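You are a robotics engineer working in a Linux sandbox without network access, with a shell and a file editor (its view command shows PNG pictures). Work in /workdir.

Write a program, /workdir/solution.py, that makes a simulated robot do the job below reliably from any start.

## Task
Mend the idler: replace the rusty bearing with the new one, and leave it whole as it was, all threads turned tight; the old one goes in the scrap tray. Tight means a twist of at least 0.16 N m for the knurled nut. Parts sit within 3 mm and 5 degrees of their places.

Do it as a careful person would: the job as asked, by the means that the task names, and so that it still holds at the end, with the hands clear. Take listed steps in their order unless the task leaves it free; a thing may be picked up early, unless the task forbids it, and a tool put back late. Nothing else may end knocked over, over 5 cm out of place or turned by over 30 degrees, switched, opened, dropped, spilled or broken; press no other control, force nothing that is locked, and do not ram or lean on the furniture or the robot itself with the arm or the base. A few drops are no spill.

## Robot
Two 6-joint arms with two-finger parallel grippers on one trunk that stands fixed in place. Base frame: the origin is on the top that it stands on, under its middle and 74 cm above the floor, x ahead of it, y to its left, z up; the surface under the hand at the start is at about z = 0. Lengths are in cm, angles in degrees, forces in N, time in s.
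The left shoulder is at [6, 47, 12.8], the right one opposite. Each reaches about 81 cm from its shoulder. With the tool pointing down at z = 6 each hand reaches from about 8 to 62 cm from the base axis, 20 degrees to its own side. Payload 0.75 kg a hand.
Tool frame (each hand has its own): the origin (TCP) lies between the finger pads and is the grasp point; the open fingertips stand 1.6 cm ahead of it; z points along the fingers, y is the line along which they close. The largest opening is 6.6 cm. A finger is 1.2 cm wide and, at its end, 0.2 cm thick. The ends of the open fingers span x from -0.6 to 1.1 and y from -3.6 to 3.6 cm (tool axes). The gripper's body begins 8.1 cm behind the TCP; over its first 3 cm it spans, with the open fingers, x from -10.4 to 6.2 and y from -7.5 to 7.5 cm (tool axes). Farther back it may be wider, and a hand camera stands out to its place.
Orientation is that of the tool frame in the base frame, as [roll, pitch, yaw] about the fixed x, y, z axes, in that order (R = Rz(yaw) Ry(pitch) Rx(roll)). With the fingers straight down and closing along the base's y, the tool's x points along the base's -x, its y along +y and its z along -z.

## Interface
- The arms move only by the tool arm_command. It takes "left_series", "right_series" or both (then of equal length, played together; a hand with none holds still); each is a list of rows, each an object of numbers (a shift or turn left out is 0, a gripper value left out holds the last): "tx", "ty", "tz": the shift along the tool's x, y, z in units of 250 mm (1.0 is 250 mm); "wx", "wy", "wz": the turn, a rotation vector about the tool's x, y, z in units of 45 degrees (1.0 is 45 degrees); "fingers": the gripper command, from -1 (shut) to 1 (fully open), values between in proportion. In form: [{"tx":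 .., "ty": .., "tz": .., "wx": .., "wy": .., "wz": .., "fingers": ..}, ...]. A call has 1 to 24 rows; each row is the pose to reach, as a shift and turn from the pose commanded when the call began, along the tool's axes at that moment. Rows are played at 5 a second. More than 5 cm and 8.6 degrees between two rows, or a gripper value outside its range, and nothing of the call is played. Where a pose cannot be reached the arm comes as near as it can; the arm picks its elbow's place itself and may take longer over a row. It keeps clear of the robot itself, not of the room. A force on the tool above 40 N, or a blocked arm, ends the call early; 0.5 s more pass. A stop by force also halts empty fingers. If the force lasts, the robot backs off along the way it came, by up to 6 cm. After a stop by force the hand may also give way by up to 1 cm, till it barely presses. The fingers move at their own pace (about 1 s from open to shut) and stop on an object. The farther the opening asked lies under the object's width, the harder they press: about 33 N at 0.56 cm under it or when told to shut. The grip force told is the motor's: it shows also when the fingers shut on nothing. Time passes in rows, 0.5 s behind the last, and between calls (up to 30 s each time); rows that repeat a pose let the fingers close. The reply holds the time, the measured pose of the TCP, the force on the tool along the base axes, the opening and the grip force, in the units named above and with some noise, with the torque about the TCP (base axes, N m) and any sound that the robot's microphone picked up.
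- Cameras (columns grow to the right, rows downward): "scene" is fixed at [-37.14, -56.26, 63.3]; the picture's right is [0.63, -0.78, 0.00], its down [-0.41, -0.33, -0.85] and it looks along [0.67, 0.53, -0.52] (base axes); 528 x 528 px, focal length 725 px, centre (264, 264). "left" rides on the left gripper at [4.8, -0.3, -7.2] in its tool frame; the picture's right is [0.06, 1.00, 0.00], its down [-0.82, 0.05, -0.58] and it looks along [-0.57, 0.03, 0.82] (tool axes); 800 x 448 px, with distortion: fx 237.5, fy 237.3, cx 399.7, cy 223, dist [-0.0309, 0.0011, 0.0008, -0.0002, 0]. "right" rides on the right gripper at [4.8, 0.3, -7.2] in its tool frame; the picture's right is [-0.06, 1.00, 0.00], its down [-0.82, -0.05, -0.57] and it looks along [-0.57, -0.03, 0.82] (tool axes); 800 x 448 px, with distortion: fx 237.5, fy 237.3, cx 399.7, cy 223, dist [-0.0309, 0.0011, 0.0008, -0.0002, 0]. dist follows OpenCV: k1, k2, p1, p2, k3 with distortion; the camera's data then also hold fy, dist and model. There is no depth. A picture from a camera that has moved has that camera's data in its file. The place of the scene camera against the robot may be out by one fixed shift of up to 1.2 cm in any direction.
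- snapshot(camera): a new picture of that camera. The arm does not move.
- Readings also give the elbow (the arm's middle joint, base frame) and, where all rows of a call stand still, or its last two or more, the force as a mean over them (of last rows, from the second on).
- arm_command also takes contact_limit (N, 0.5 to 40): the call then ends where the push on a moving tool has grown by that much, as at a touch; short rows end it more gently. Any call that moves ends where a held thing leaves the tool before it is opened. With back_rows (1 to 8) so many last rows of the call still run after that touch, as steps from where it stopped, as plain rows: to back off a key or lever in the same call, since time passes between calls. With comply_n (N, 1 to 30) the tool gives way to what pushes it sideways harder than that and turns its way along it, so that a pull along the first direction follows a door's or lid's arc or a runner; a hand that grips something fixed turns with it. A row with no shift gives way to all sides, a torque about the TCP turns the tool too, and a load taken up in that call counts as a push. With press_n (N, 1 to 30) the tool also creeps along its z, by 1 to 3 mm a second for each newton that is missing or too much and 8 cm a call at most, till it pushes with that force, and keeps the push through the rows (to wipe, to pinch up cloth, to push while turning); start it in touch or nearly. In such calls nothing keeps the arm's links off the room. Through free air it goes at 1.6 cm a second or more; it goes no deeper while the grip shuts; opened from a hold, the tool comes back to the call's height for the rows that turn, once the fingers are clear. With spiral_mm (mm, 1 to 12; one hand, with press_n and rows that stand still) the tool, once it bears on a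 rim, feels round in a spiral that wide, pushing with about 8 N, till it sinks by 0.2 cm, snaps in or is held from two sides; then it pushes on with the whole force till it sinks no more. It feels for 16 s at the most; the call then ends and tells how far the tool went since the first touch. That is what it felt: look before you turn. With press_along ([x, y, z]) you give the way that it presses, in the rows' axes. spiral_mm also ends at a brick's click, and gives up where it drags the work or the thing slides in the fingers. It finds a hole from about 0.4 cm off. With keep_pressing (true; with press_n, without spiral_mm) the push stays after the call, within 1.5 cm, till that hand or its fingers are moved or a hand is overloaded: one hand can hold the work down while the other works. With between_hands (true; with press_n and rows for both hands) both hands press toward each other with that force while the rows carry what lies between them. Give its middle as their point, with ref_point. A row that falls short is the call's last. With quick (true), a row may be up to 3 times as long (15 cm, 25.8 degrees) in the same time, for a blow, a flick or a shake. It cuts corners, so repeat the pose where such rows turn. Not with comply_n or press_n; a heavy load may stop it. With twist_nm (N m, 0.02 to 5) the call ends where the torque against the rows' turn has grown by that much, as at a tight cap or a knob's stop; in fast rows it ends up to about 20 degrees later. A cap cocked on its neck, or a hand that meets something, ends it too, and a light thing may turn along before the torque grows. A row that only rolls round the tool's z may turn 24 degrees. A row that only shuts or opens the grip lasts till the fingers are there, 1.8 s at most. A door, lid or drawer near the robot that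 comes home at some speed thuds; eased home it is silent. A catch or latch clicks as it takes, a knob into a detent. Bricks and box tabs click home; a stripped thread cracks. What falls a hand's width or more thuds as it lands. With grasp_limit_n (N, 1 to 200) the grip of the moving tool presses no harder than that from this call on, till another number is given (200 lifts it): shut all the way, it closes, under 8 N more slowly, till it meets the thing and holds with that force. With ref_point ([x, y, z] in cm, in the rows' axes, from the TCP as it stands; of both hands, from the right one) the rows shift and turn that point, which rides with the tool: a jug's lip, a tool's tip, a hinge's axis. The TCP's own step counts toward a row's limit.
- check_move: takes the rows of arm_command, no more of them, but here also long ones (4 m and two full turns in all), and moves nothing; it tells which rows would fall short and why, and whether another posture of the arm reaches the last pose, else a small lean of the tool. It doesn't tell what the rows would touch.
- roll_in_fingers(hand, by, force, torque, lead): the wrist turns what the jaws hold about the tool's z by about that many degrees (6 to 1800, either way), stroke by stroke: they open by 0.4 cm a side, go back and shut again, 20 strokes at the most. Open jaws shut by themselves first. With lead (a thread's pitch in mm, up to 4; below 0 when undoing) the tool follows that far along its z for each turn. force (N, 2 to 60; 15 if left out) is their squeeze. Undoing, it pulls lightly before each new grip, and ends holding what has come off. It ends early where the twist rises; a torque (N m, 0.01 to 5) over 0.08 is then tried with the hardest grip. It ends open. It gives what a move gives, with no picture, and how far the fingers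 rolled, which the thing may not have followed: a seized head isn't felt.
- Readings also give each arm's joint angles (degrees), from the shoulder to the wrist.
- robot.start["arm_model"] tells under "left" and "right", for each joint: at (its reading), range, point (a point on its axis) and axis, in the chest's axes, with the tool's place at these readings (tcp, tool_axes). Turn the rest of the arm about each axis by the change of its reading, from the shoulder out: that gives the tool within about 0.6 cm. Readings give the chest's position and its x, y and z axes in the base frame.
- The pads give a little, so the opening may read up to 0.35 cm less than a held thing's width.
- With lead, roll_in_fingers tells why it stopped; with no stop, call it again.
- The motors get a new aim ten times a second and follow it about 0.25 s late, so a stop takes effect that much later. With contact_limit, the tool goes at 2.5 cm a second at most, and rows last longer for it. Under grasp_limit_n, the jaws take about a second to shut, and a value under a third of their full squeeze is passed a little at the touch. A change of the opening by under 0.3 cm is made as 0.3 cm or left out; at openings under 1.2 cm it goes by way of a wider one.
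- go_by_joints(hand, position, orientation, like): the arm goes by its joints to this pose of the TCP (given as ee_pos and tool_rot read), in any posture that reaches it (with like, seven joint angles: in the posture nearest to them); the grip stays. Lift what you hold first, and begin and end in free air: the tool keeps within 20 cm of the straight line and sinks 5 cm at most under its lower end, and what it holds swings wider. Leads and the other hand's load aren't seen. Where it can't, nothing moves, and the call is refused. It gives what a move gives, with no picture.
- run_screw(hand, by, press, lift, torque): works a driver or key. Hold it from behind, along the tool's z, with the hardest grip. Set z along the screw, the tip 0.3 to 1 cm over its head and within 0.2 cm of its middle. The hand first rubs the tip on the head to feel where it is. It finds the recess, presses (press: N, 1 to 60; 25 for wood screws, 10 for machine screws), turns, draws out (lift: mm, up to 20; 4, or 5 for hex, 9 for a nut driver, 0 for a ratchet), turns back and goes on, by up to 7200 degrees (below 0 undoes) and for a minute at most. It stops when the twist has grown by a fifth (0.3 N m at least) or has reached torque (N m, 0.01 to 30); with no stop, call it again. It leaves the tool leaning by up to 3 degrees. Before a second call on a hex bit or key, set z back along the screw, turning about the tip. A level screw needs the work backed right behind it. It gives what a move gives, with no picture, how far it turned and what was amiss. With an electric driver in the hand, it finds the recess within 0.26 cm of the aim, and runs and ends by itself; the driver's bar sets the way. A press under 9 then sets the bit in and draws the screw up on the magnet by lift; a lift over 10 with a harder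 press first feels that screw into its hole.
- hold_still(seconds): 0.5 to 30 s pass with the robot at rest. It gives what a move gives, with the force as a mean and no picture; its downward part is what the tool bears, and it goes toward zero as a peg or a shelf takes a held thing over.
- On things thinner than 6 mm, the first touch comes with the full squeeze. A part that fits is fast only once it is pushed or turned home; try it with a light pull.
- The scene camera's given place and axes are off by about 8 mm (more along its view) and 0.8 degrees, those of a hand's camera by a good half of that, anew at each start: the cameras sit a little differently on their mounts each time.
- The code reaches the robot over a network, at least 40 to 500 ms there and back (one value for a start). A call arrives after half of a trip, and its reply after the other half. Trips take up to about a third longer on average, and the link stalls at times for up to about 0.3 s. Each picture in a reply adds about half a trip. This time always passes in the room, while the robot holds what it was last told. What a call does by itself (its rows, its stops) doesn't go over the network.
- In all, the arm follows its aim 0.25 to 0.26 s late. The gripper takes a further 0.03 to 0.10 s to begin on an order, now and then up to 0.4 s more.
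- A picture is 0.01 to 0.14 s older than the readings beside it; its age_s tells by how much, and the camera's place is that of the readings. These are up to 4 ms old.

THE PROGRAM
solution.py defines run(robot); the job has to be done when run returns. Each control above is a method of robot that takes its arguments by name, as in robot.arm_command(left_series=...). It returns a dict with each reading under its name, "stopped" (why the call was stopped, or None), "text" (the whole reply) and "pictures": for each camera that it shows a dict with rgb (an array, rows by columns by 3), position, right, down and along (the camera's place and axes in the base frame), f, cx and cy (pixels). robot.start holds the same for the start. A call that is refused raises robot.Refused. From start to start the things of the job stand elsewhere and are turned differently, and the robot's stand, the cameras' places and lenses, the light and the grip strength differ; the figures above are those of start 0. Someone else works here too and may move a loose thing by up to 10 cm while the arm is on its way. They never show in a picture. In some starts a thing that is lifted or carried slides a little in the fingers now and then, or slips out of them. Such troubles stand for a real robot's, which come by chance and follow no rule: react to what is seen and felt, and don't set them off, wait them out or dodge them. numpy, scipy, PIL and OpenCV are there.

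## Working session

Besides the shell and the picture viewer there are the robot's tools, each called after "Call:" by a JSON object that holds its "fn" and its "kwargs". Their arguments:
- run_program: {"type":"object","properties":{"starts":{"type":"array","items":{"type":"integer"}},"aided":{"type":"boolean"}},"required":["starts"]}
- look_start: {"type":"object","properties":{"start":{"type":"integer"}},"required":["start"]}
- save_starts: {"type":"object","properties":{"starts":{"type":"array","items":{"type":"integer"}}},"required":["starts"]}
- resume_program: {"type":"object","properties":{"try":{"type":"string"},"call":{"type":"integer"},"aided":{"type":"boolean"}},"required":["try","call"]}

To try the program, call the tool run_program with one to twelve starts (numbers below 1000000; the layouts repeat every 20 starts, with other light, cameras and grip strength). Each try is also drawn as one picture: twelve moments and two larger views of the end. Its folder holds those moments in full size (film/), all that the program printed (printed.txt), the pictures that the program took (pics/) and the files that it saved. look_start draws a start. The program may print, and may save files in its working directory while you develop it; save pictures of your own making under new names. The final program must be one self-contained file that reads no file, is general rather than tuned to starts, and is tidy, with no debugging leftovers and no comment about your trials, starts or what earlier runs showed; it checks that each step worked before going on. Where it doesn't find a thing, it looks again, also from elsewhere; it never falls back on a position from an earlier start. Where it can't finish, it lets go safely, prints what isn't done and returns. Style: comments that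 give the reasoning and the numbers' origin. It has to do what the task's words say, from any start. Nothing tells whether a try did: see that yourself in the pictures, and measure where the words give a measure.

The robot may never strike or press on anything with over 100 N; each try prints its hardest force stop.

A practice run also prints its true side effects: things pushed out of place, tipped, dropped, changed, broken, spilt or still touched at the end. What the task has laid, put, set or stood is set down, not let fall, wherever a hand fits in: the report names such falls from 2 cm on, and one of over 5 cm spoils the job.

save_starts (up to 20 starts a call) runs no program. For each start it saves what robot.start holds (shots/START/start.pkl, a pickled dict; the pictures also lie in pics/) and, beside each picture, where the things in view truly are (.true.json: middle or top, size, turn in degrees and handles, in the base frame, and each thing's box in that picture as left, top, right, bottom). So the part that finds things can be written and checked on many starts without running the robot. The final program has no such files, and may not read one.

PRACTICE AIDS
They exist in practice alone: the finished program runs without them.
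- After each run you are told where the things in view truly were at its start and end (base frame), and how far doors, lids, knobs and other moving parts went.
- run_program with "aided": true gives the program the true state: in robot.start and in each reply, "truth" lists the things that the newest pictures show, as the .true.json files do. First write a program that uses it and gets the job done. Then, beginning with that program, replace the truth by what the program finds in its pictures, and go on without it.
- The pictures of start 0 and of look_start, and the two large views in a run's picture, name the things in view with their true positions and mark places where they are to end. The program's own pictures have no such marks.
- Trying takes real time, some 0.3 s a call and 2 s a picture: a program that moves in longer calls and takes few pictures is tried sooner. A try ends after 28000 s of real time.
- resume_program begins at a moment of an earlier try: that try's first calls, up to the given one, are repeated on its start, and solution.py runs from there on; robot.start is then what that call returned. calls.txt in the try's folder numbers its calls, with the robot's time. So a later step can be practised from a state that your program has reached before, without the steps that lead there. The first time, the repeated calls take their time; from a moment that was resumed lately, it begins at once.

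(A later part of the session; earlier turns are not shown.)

View /workdir/tmp/m69.png

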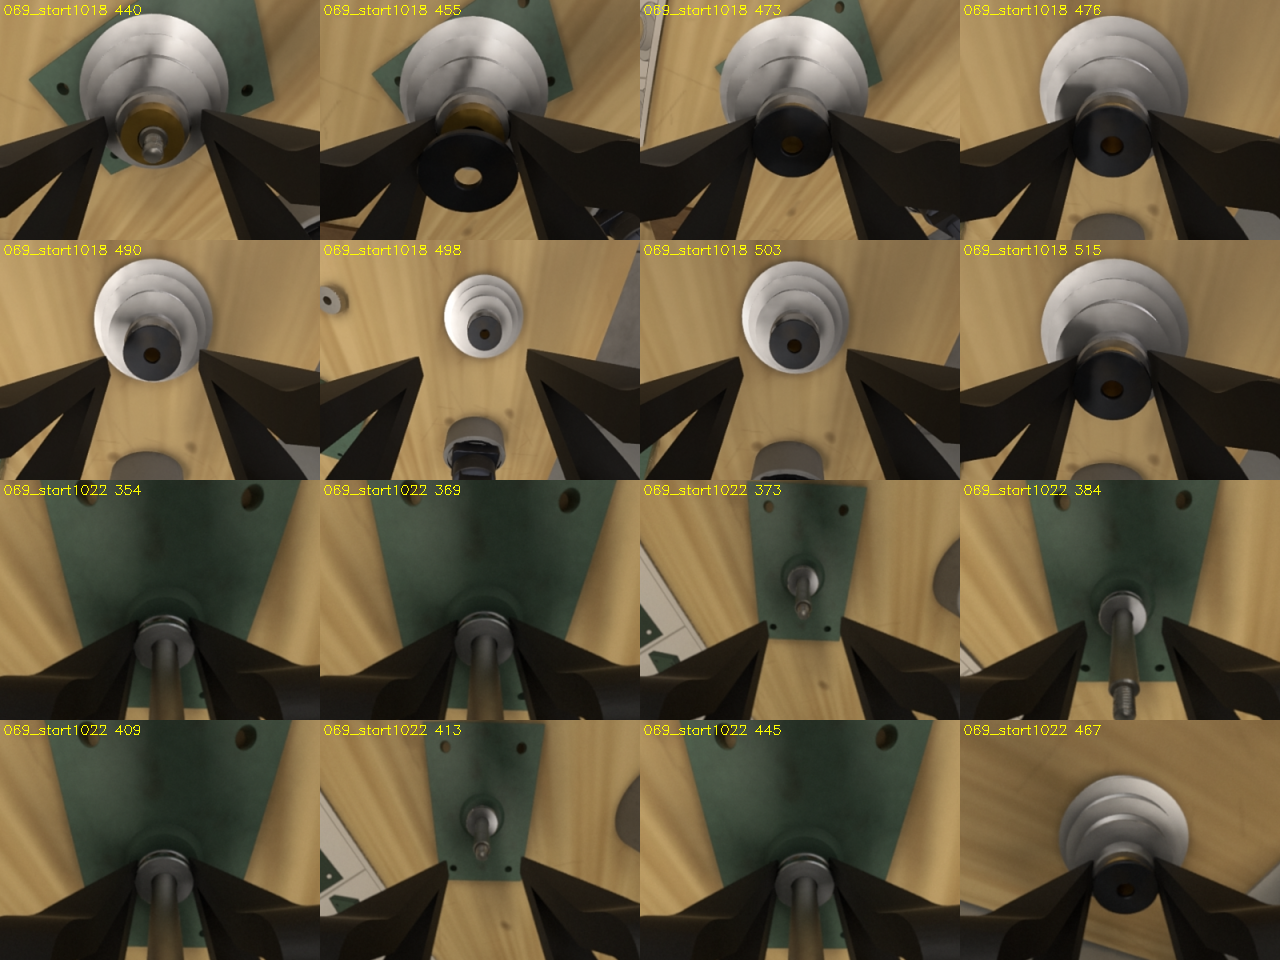

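```bash
cd /workdir && cmp solution.py tmp/solution_final2.py && echo same && wc solution.py && ls && ls runs 2>/dev/null | tail -15
```

```text
same
 1825 11852 90544 solution.py
dev
pics
runs
shots
solution.py
src
start0
tmp
068_start456
068_start605
068_start625
069_start1012
069_start1013
069_start1014
069_start1015
069_start1016
069_start1017
069_start1018
069_start1019
069_start1020
069_start1021
069_start1022
069_start1023
```

```bash
cd /workdir && sed -n 1,520p solution.py
```

```text
"""Mend the idler: nut off, pulley stack off, swap the bearing, stack on, nut tight.

The joints are soft and their readings are some degrees out, while the parts fit
the shaft to a fraction of a millimetre. So each arm calibrates itself on the
bracket's plate, seen by its hand camera, and measures every part it holds with
that same camera. Lengths are in cm, angles in degrees, poses are 4 x 4 matrices.
"""
from collections import namedtuple
from contextlib import suppress
from itertools import product

import cv2
import numpy as np
from numpy.linalg import inv, norm
from scipy.ndimage import distance_transform_edt, gaussian_filter1d
from scipy.spatial.transform import Rotation


class Trouble(Exception):
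    """A step did not work."""


MISHAPS = Trouble, ValueError  # the latter is what a fit to an unusable picture raises


# ------------------------------------------------------------------ geometry

def rx(angle):
    c, s = np.cos(np.radians(angle)), np.sin(np.radians(angle))
    return np.array([[1, 0, 0], [0, c, -s], [0, s, c]])


def ry(angle):
    c, s = np.cos(np.radians(angle)), np.sin(np.radians(angle))
    return np.array([[c, 0, s], [0, 1, 0], [-s, 0, c]])


def rz(angle):
    c, s = np.cos(np.radians(angle)), np.sin(np.radians(angle))
    return np.array([[c, -s, 0], [s, c, 0], [0, 0, 1]])


def pose(turn=None, place=(0, 0, 0)):
    M = np.eye(4)
    M[:3, 3] = place
    if turn is not None:
        M[:3, :3] = turn
    return M


def rotvec(M):
    return Rotation.from_matrix(M[:3, :3]).as_rotvec(degrees=True)


def twist(x):
    """The pose made of a shift x[:3] and a rotation vector x[3:]."""
    return pose(Rotation.from_rotvec(x[3:], degrees=True).as_matrix(), x[:3])


def gap(A, B):
    """Shift and rotation vector from A to B, in A's axes."""
    D = inv(A) @ B
    return np.r_[D[:3, 3], rotvec(D)]


def carry(M, points):
    return np.asarray(points, float) @ M[:3, :3].T + M[:3, 3]


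def raised(M, dz):
    return pose(None, [0, 0, dz]) @ M


def at_height(M, z):
    return raised(M, z - M[2, 3])


def azimuth(v):
    return np.degrees(np.arctan2(v[1], v[0]))


def wrap(angle):
    return (angle + 180) % 360 - 180


def lean(M):
    """Angle between the z axis of M and the vertical."""
    return np.degrees(np.arccos(min(1., abs(M[2, 2]))))


def pointing_down(yaw, tilt=0.):
    """Tool axes: the hand camera toward `yaw`, the fingers tilted away from it."""
    return rz(yaw) @ np.diag([1., -1, -1]) @ ry(-tilt)


# ---------------------------------------------------------------- kinematics
# Link lengths are those of robot.start["arm_model"]. The upper arm has a kink.

SHOULDER = {'left': np.array([6, 47, 12.8]), 'right': np.array([6, -47, 12.8])}
UPPER_ARM, KINK, FOREARM, HAND = 30.585, 11.227, 30.0, 19.98
ROLL_LIMIT = 166  # the wrist rolls to 170 either way


def links(side, q):
    frames = [pose(rz(q[0]), SHOULDER[side])]
    for step in (pose(ry(q[1])), pose(ry(q[2]), ry(KINK) @ [0, 0, UPPER_ARM]), pose(rz(q[3])),
                 pose(ry(q[4]), [0, 0, FOREARM]), pose(rz(q[5]), [0, 0, HAND])):
        frames.append(frames[-1] @ step)
    return frames


def forward(side, q):
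    return links(side, q)[-1]


def jacobian(side, q):
    """Shift and turn of the TCP in base axes for one degree of each joint."""
    frames = links(side, q)
    J = np.zeros((6, 6))
    for i, (F, k) in enumerate(zip(frames, (2, 1, 1, 2, 1, 2))):
        J[:, i] = np.r_[np.radians(np.cross(F[:3, k], frames[-1][:3, 3] - F[:3, 3])), F[:3, k]]
    return J


def backward(side, M):
    """Joint angles, elbow up, that put the TCP at M."""
    wrist = M[:3, 3] - HAND * M[:3, 2] - SHOULDER[side]
    d = norm(wrist)

    def corner(a, b, opposite):
        return np.degrees(np.arccos(np.clip((a * a + b * b - opposite ** 2) / (2 * a * b), -1, 1)))

    q0 = azimuth(wrist)
    q1 = azimuth([wrist[2], norm(wrist[:2])]) - corner(UPPER_ARM, d, FOREARM) - KINK
    q2 = 180 - corner(UPPER_ARM, FOREARM, d) + KINK
    W = (rz(q0) @ ry(q1 + q2)).T @ M[:3, :3]
    return np.array([q0, q1, q2, azimuth(W[:, 2]), np.degrees(np.arccos(W[2, 2])),
                     azimuth([-W[2, 0], W[2, 1]])])


def read_pose(reply, side):
    turn = Rotation.from_euler('xyz', reply[side + '_tool_rot'], degrees=True)
    return pose(turn.as_matrix(), reply[side + '_ee_pos'])


# ---------------------------------------------------------------- the things
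# Sizes were measured with the hand cameras. A part's frame lies in the middle of
# its underside. `rings` are its sharp circular edges as (radius, height), `solid`
# the cylinders (radius, from, to) that can hide them, `grip` the height of the
# fingertips when it is held, `width` the opening read then, and `seat` the height
# of its underside on the shaft. It is recognised where a `share` of its rings lies
# on edges; the pulley's steps, all one grey, show least. Only the nut has other
# rings from `below`. A ring counts where the sine of its `slant` to the view is large enough.

Part = namedtuple('Part', 'name rings solid grip width seat colour share below slant', defaults=[(), .35])
NUT = Part('nut', ((1.365, 1.53), (.405, 1.53)), ((1.365, .5, 1.53), (.8, 0, 1.53)), .6, 2.54, 10.1, 'grey', .7,
           ((1.365, .5), (.8, 0), (.49, 0)))
WASHER = Part('washer', ((1.605, .4), (.46, .4)), ((1.605, 0, .4),), 0, 3.03, 9.67, 'grey', .55)
NEW = Part('new bearing', ((1.48, 1.1), (.62, 1.1)), ((1.48, 0, 1.1),), .25, 2.83, 2.8, 'grey', .52)
OLD = NEW._replace(name='rusty bearing', colour='rust')
# The pulley is gripped by its hub. The bush and the washer ride on it, fenced in by the fingers.
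STACK = Part('pulley', ((4.41, 1.42), (3.635, 2.87), (2.81, 4.12)),
             ((4.41, 0, 1.42), (3.635, 1.42, 2.87), (2.81, 2.87, 4.12), (1.605, 4.12, 6.17)),
             4.35, 3.28, 3.9, 'grey', .4)
NEW_HELD = NEW._replace(rings=((1.445, 1.1), (.66, 1.1)))  # between the jaws it is near enough to show its chamfers

Slab = namedtuple('Slab', 'name half top colour')  # an oblong, by half its length and width
PLATE = Slab('idler', (8., 5.2), 1.65, 'green')
BOARD = Slab('spares board', (7., 5.), .9, 'brown')
TRAY = Slab('scrap tray', (6., 4.5), 2.6, 'red')
PEG, TRAY_FLOOR = (.6, 1.5), .4  # radius and top of the peg in the board's middle
PLATE_FOOT = .38  # the plate's sides end this far above the table
PLATE_HOLES = [(a * 6.2, b * 3.4) for a in (-1, 1) for b in (-1, 1)]
SHAFT = [(2.2, 1.65, 2.8), (.6, 2.8, 10.9)]
SHAFT_STEP, STUD_TOP = 9.8, 10.9

# Outline of the +y finger's end as the hand camera sees it, in tool axes with the
# jaws shut, and the middle of the fingertips, which is the point that is steered.
FINGER = np.array([[1.37, 1.64, -1.44], [.89, .01, 1.56], [-.11, -.01, 1.40], [-1.21, .30, -1.48]])
TIP = np.array([.38, 0, 1.5])


# -------------------------------------------------------------------- vision
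# In this section M is always the pose of the thing in the camera's frame.

class Picture:
    """A picture with its lens. Colours are judged against the table's wood,
    which takes out the camera's colour cast and the light's strength."""

    def __init__(self, data):
        self.image = data['rgb'].astype(np.float32)
        U, _, Vt = np.linalg.svd(np.array([data['right'], data['down'], data['along']], float).T)
        self.told = pose(U @ Vt, data['position'])
        self.focal = np.array([data['f'], data.get('fy', data['f'])])
        self.centre = np.array([data['cx'], data['cy']])
        self.distortion = np.array(data.get('dist', np.zeros(5)), float)
        self.blind = np.zeros(self.image.shape[:2], np.uint8)
        some = self.image[::3, ::3].reshape(-1, 3) + 1
        some = some[some[:, 0] > .3 * some[:, 0].max()]
        # Wood makes up over a fifth of these bright pixels, and under 4 % of them are yellower.
        yellow = np.log(some[:, 1] / some[:, 2])
        peak = np.percentile(yellow, 90)
        for _ in range(3):
            wooden = np.abs(yellow - peak) < .12
            peak = np.median(yellow[wooden])
        self.wood = np.median(some[wooden], 0)

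    def tones(self, rgb):
        """Brightness, redness and yellowness as logarithms; wood has 0 for each."""
        L = np.log((np.maximum(rgb, 0) + 3) / (self.wood + 3))
        return L[..., 1], L[..., 0] - L[..., 1], L[..., 1] - L[..., 2]

    def project(self, P):
        z = np.maximum(P[..., 2], 1e-3)
        x, y = P[..., 0] / z, P[..., 1] / z
        k1, k2, p1, p2, k3 = self.distortion
        r2 = np.minimum(x * x + y * y, 6)
        g = 1 + r2 * (k1 + r2 * (k2 + r2 * k3))
        return np.stack([x * g + 2 * p1 * x * y + p2 * (r2 + 2 * x * x),
                         y * g + 2 * p2 * x * y + p1 * (r2 + 2 * y * y)], -1) * self.focal + self.centre

    def sample(self, uv):
        uv = uv.astype(np.float32)
        return cv2.remap(self.image, uv[..., 0], uv[..., 1], cv2.INTER_CUBIC, borderMode=cv2.BORDER_REPLICATE)

    def shows(self, uv, margin=4):
        """Which of these pixels lie in the picture and not behind the fingers."""
        rows, columns = self.blind.shape
        u, v = np.clip(uv[..., 0], 0, columns - 1), np.clip(uv[..., 1], 0, rows - 1)
        return ((u > margin) & (u < columns - 1 - margin) & (v > margin) & (v < rows - 1 - margin)
                & (self.blind[v.astype(int), u.astype(int)] == 0))

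    def blank_fingers(self, mount, opening):
        for sign in (-1, 1):
            outline = np.vstack([[1.9, 3.3, -4.3], FINGER, [-2.1, .5, -4.]])
            uv = self.project(carry(inv(mount), (outline + [0, opening / 2, 0]) * [1, sign, 1]))
            edge = self.centre[0] + sign * 900
            cv2.fillPoly(self.blind, [np.int32(np.r_[uv, [[uv[-1, 0], 600], [edge, 600], [edge, uv[0, 1]]]])], 1)
        self.blind = cv2.dilate(self.blind, np.ones((7, 7), np.uint8))

    def plan(self, M, z, half, cell):
        """The plane at height z of frame M seen from above: its tones, which cells
        the picture shows, and the cells' coordinates along either axis."""
        grid = np.arange(-half, half + cell / 2, cell)
        X, Y = np.meshgrid(grid, grid)
        P = carry(M, np.stack([X, Y, np.full_like(X, z)], -1))
        uv = self.project(P)
        seen = self.shows(uv, 1) & (P[..., 2] > .3 * norm(P, axis=-1))
        return self.tones(cv2.GaussianBlur(self.sample(uv), (0, 0), .8)), seen, grid


def painted(tones, colour):
    """Which pixels have this colour; each limit lies midway between neighbours."""
    bright, red, yellow = tones
    green = .5 * yellow - red
    if colour == 'green':
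        return (green > .14) & (bright > -1.5)
    if colour == 'red':
        return (red > .3) & (bright > -2.3)
    if colour == 'rust':
        return (red > .17) & (red - yellow < .5)
    if colour == 'grey':
        return (yellow < -.15) & (red < .1) & (bright > -1.4) & (green < .06)
    warm = (red > -.12) & (red < .25) & (yellow > -.15)
    if colour == 'brown':
        return warm & (red > .03) & (bright < -.35)
    return warm & (bright > -.9)


def blurred(mask, kernel):
    """The share of the kernel that the mask fills, for every place."""
    kernel = kernel.astype(np.float32)
    return cv2.filter2D(mask.astype(np.float32), -1, kernel / kernel.sum(), borderType=cv2.BORDER_CONSTANT)


def find_slab(picture, M, slab, half, yaws, cell=.25):
    """Looks in frame M for a coloured oblong with wood round it. Gives a
    score that is 1 where all of that is seen, and its pose."""
    length, width = slab.half
    tones, seen, grid = picture.plan(M, slab.top, half, cell)
    own = seen & painted(tones, slab.colour)
    sign = own * 1. - (seen & painted(tones, 'wood') & ~own)
    X, Y = np.meshgrid(*[cell * np.arange(-(11 // cell), 11 // cell + 1)] * 2)
    fits = []
    for yaw in yaws:
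        u, v = np.abs(np.tensordot(rz(yaw)[:2, :2].T, [X, Y], 1))
        inner = (u < length) & (v < width)
        rim = (u < length + 1.2) & (v < width + 1.2) & ~inner
        score = .7 * blurred(sign, inner) - .3 * blurred(sign, rim)
        i, j = np.unravel_index(score.argmax(), score.shape)
        fits.append((score[i, j], pose(rz(yaw), [grid[j], grid[i], 0])))
    return max(fits, key=lambda fit: fit[0])


def circle(radius, z, count, middle=(0, 0)):
    """Points and tangents of a level circle."""
    a = np.arange(count) * 2 * np.pi / count
    c, s, flat = np.cos(a), np.sin(a), np.zeros(count)
    return np.c_[middle[0] + radius * c, middle[1] + radius * s, flat + z], np.c_[-s, c, flat]


def hidden(P, eye, cylinders, grow=0.):
    """Which points the cylinders round the z axis hide from the eye."""
    d = eye - P
    d[np.abs(d[:, 2]) < 1e-9, 2] = 1e-9
    nearest = -(P[:, :2] * d[:, :2]).sum(1) / np.maximum((d[:, :2] ** 2).sum(1), 1e-9)
    out = np.zeros(len(P), bool)
    for radius, low, high in cylinders:
        ends = np.sort([(low + .01 - P[:, 2]) / d[:, 2], (high - .01 - P[:, 2]) / d[:, 2]], 0).clip(0, 1)
        t = np.clip(nearest, *ends)
        out |= (ends[1] > ends[0]) & (norm(P[:, :2] + t[:, None] * d[:, :2], axis=1) < radius + grow - .002)
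    return out


def across(picture, M, P, tangents):
    """Pixels of edge points, and the edge's normal there."""
    uv = picture.project(carry(M, P))
    t = picture.project(carry(M, P + .01 * tangents)) - uv
    return uv, np.c_[-t[:, 1], t[:, 0]] / (norm(t, axis=1)[:, None] + 1e-12)


def find_edges(picture, M, P, tangents, span, strength):
    """Looks `span` pixels to either side of each edge point for the peak of
    strength(colours, their slope). Gives its pixel, the normal and its height."""
    uv, n = across(picture, M, P, tangents)
    s = np.arange(-span - 4, span + 4.01, .5)
    line, along = uv[:, None] + s[None, :, None] * n[:, None], n[:, None, ::-1] * [1, -1]
    colours = sum(picture.sample(line + k * along) for k in (-.8, 0, .8)) / 3
    g = strength(colours, 2 * gaussian_filter1d(colours, 1.2, axis=1, order=1))
    peak = (g >= np.roll(g, 1, 1)) & (g >= np.roll(g, -1, 1)) & (np.abs(s) <= span)
    k = np.where(peak, g * np.exp(-.5 * (s / (1.2 * span)) ** 2), -1e9).argmax(1).clip(1, len(s) - 2)
    i = np.arange(len(P))
    a, b, c = g[i, k - 1], g[i, k], g[i, k + 1]
    offset = s[k] + .5 * np.clip(.5 * (a - c) / np.minimum(a - 2 * b + c, -1e-6), -.5, .5)
    return uv + offset[:, None] * n, n, b * peak[i, k]


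def any_change(colours, slope):
    return norm(slope, axis=2) / (norm(colours.mean(1), axis=1)[:, None] + 25)


def align(picture, M, P, pixels, normals, span, guess, weight):
    """Robust least squares: the pose that brings the points P onto the edges found,
    held toward `guess` by `weight`. Also the misses and the pose's information."""
    def misses(M):
        return ((picture.project(carry(M, P)) - pixels) * normals).sum(1)

    for _ in range(4):
        r = misses(M)
        J = np.array([(misses(M @ step) - r) / 1e-3 for step in SMALL_STEPS]).T
        w = 1 / max(span / 4, .6) ** 2 / (1 + (r / max(span / 6, .3)) ** 2)
        information = J.T @ (J * w[:, None])
        M = M @ twist(-np.linalg.solve(information + weight, J.T @ (w * r) + weight @ gap(guess, M)))
    return M, np.abs(misses(M)), information


SMALL_STEPS = [twist(e * 1e-3) for e in np.eye(6)]


def within(*spread):
    """The weight for a pose whose shift and turn are known to these standard deviations."""
    return np.diag(1 / np.array(spread, float) ** 2)


def fit_plate(picture, M, guess, weight, spans, cylinders):
    """Fits the bracket's outline and its four holes. Gives the pose, its
    information, and whether enough of the outline was found."""
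    def green_to_wood(colours, slope):
        _, red, yellow = picture.tones(gaussian_filter1d(colours, 1.5, axis=1))
        fits = (np.roll(red, 6, 1) < -.17) & (np.roll(red, -5, 1) > -.12) & (np.roll(yellow, -5, 1) > -.15)
        return slope[..., 0] * fits

    def clear(P, grow):
        return ~hidden(P, eye, cylinders, grow) & picture.shows(picture.project(carry(M, P)))

    for span in spans:
        eye, P, tangents = inv(M)[:3, 3], [], []
        for k in range(4):
            out, half = np.roll(PLATE.half, k)
            normal, along = rz(90 * k).T[:2]
            # A side that faces the camera meets the wood at its foot.
            z = PLATE_FOOT if eye @ normal > out else PLATE.top
            s = np.arange(.4 - half, half - .39, .3)
            P.append(normal * out + s[:, None] * along + [0, 0, z])
            tangents.append(np.tile(along, (len(s), 1)))
        P, tangents = np.vstack(P), np.vstack(tangents)
        due = clear(P, .25)
        if due.sum() < 12:
            return M, None, False
        pixels, normals, strength = find_edges(picture, M, P[due], tangents[due], span, green_to_wood)
        good = (strength > 3) & picture.shows(pixels)
        found = [(P[due][good], pixels[good], normals[good])]
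        for hole in PLATE_HOLES if span <= 3 else ():
            P, tangents = circle(.44, PLATE.top, 8, hole)
            if clear(P, .15).all():
                pixels, normals, strength = find_edges(picture, M, P, tangents, 1.5, lambda _, slope: slope[..., 1])
                if strength.min() > 5:
                    found.append((P, pixels, normals))
        M, miss, information = align(picture, M, *map(np.vstack, zip(*found)), span, guess, weight)
    return M, information, (miss[:good.sum()] < .6).sum() >= max(12, .6 * due.sum())


def outline(picture, M, part):
    """The points of a part's rings that can be seen, with their tangents. Rings seen
    nearly edge-on are left out, as any straight edge would fit them."""
    eye = inv(M)[:3, 3]
    rings = part.below if part.below and eye[2] < 0 else part.rings
    P, tangents = map(np.vstack, zip(*(circle(r, z, int(16 + 20 * min(r, 2))) for r, z in rings)))
    seen = (~hidden(P, eye, part.solid) & picture.shows(picture.project(carry(M, P)))
            & (np.abs(eye[2] - P[:, 2]) > part.slant * norm(eye - P, axis=1)))
    return P[seen], tangents[seen]


def fit_part(picture, part, guess, spread, search=0.):
    """Fits a part's rings, first trying level shifts of up to `search` cm.
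    Gives the pose and the share of the visible rings that lies on edges."""
    M = guess
    P, tangents = outline(picture, M, part)
    if len(P) < 25:
        return M, 0.
    if search:
        pixel = norm(M[:3, 3]) / picture.focal[0]
        grid = np.arange(-search, search + pixel, max(1.5 * pixel, search / 20))
        shifts = np.array([[a, b, 0] if part.slant else [0, a, b] for a in grid for b in grid])
        n, uv = across(picture, M, P, tangents)[1], picture.project(carry(M, P + shifts[:, None]))
        a, b = picture.sample(uv + 1.5 * n), picture.sample(uv - 1.5 * n)
        score = np.minimum(norm(a - b, axis=2) / (norm(a + b, axis=2) + 50), .15).mean(1)
        M = M @ pose(None, shifts[score.argmax()])
    for span in (4, 2.5, 1.5):
        P, tangents = outline(picture, M, part)
        if len(P) < 25:
            return M, 0.
        pixels, normals, strength = find_edges(picture, M, P, tangents, span, any_change)
        good = strength > .04
        M, miss, _ = align(picture, M, P[good], pixels[good], normals[good], span, guess, within(*spread))
    return M, np.exp(-.5 * (miss / .45) ** 2).sum() / len(P)


def postures(part, face):
    """How a part may lie with the middle of its widest face at this place: flat, propped up, or on its head."""
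    axes = [np.eye(3)] + [rz(yaw) @ ry(13 if part is STACK else 30) for yaw in range(0, 360, 90)]
    poses = [pose(axis, face) @ pose(None, [0, 0, -part.solid[0][2]]) for axis in axes]
    return poses + [pose(rx(180), face)] * bool(part.below)


def on_edge(part, place):
    """How a part may stand on its edge at this place on the table."""
    radius, low, high = part.solid[0]
    return [pose(rz(yaw), [*place[:2], 0]) @ pose(ry(90), [-(low + high) / 2, 0, radius]) for yaw in range(0, 360, 20)]


def rims_of(part):
    """A part on its edge shows from above as a band between its two rims; its faces mirror the table."""
    radius, low, high = part.solid[0]
    return part._replace(rings=((radius, low), (radius, high)) + part.below[1:2], below=(), slant=0, share=.5)


def upper_face(part, M):
    return carry(M, [0, 0, part.solid[0][2] * (M[2, 2] > 0)])


def find_blobs(picture, camera, part, near, lone=False, cell=.25):
    """Places within 16 cm of `near` where a disc of the part's colour stands out, best first. A part
    on its edge shows as a mere speck, which counts if it is `lone`: two thirds surrounded by plain ground."""
    radius, _, top = part.solid[0]
    around = pose(None, [*near[:2], .4])  # midway between the table and the board's top
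    tones, seen, grid = picture.plan(inv(camera) @ around, top, 16, cell)
    mask = seen & painted(tones, part.colour)
    ground = seen & ~mask & np.any([painted(tones, colour) for colour in ('wood', 'brown', 'red', 'green')], 0)
    r = np.hypot(*np.meshgrid(*[cell * np.arange(-((radius + 1.5) // cell), (radius + 1.5) // cell + 1)] * 2))
    disc, surround = (r < radius) & ((r > .4 * radius) | lone), (r > radius + .4) & (r < radius + 1.3)
    score = blurred(mask, disc) - blurred(mask, surround)
    counts = (score > .12) & (blurred(ground, surround) > .65) if lone else score > .25
    peaks = np.argwhere((score == cv2.dilate(score, np.ones((9, 9)))) & counts)
    return [carry(around, [grid[j], grid[i], 0]) for i, j in sorted(peaks, key=lambda p: -score[tuple(p)])[:6]]


def best(fits, least):
    """Of (share, pose) pairs, the pose with the greatest share, or None if that is too small."""
    return max([(least, None)] + fits, key=lambda fit: fit[0])[1]


def fit_fingers(picture, mount, opening):
    """Corrects the camera's pose on the gripper from the fingers' outline, dark
    against the table. Gives None where the outline isn't clear."""
    P, tangents = [], []
    for sign in (-1, 1):
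        V = (FINGER + [0, opening / 2, 0]) * [1, sign, 1]
        for k, stretch in enumerate(((.35, .92, 16), (.2, .8, 8), (.08, .8, 16))):
            d = V[k + 1] - V[k]
            P.append(V[k] + np.linspace(*stretch)[:, None] * d)
            tangents.append(np.tile(sign * d / norm(d), (stretch[2], 1)))
    P, tangents, M = np.vstack(P), np.vstack(tangents), inv(mount)
    grid = np.arange(-1.5, 1.51, .15)
    shifts = np.array(np.meshgrid(grid, grid, grid[::2])).reshape(3, -1).T
    n, uv = across(picture, M, P, tangents)[1], picture.project(carry(M, P)[None] + shifts[:, None])
    a, b = picture.sample(uv + 3 * n)[..., 0], picture.sample(uv - 3 * n)[..., 0]
    M = pose(None, shifts[np.clip((a - b) / (a + b + 20), -.25, .25).mean(1).argmax()]) @ M
    weight = within(9, 9, 9, .3, .3, .3)  # the camera's given axes are nearly right
    for span in (5, 3, 2):
        pixels, normals, strength = find_edges(picture, M, P, tangents, span, lambda _, slope: slope[..., 0])
        good = strength > 4
        M, miss, _ = align(picture, M, P[good], pixels[good], normals[good], span, inv(mount), weight)
    return inv(M) if (miss < .7).sum() > .75 * len(P) else None


# ------------------------------------------------------------------- one arm

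class Arm:
    """One arm, steered by where its fingertips truly are.

    A Kalman filter on sightings of the bracket estimates `errors`: 0-5 the joints'
    zero offsets, 6-8 the camera's turn on its mount, 9 the hand's length, 10-15 the
    shift and turn that remain in the present posture, 16-18 the bracket's shift and
    yaw. The joints trail their commands by gravity and friction; `lag` leads them
    by as much, so it has to know the `way` that each joint last turned.
    """
    POSTURE = np.array([.1, .1, .1, .15, .15, .15])
    SPRING = np.radians([43, 265, 227, 10, 37, 10])  # N m for a degree between command and reading
    REACH = 59.7  # shoulder to wrist; nearer to 60.6, where the elbow is straight, fine moves go astray
```

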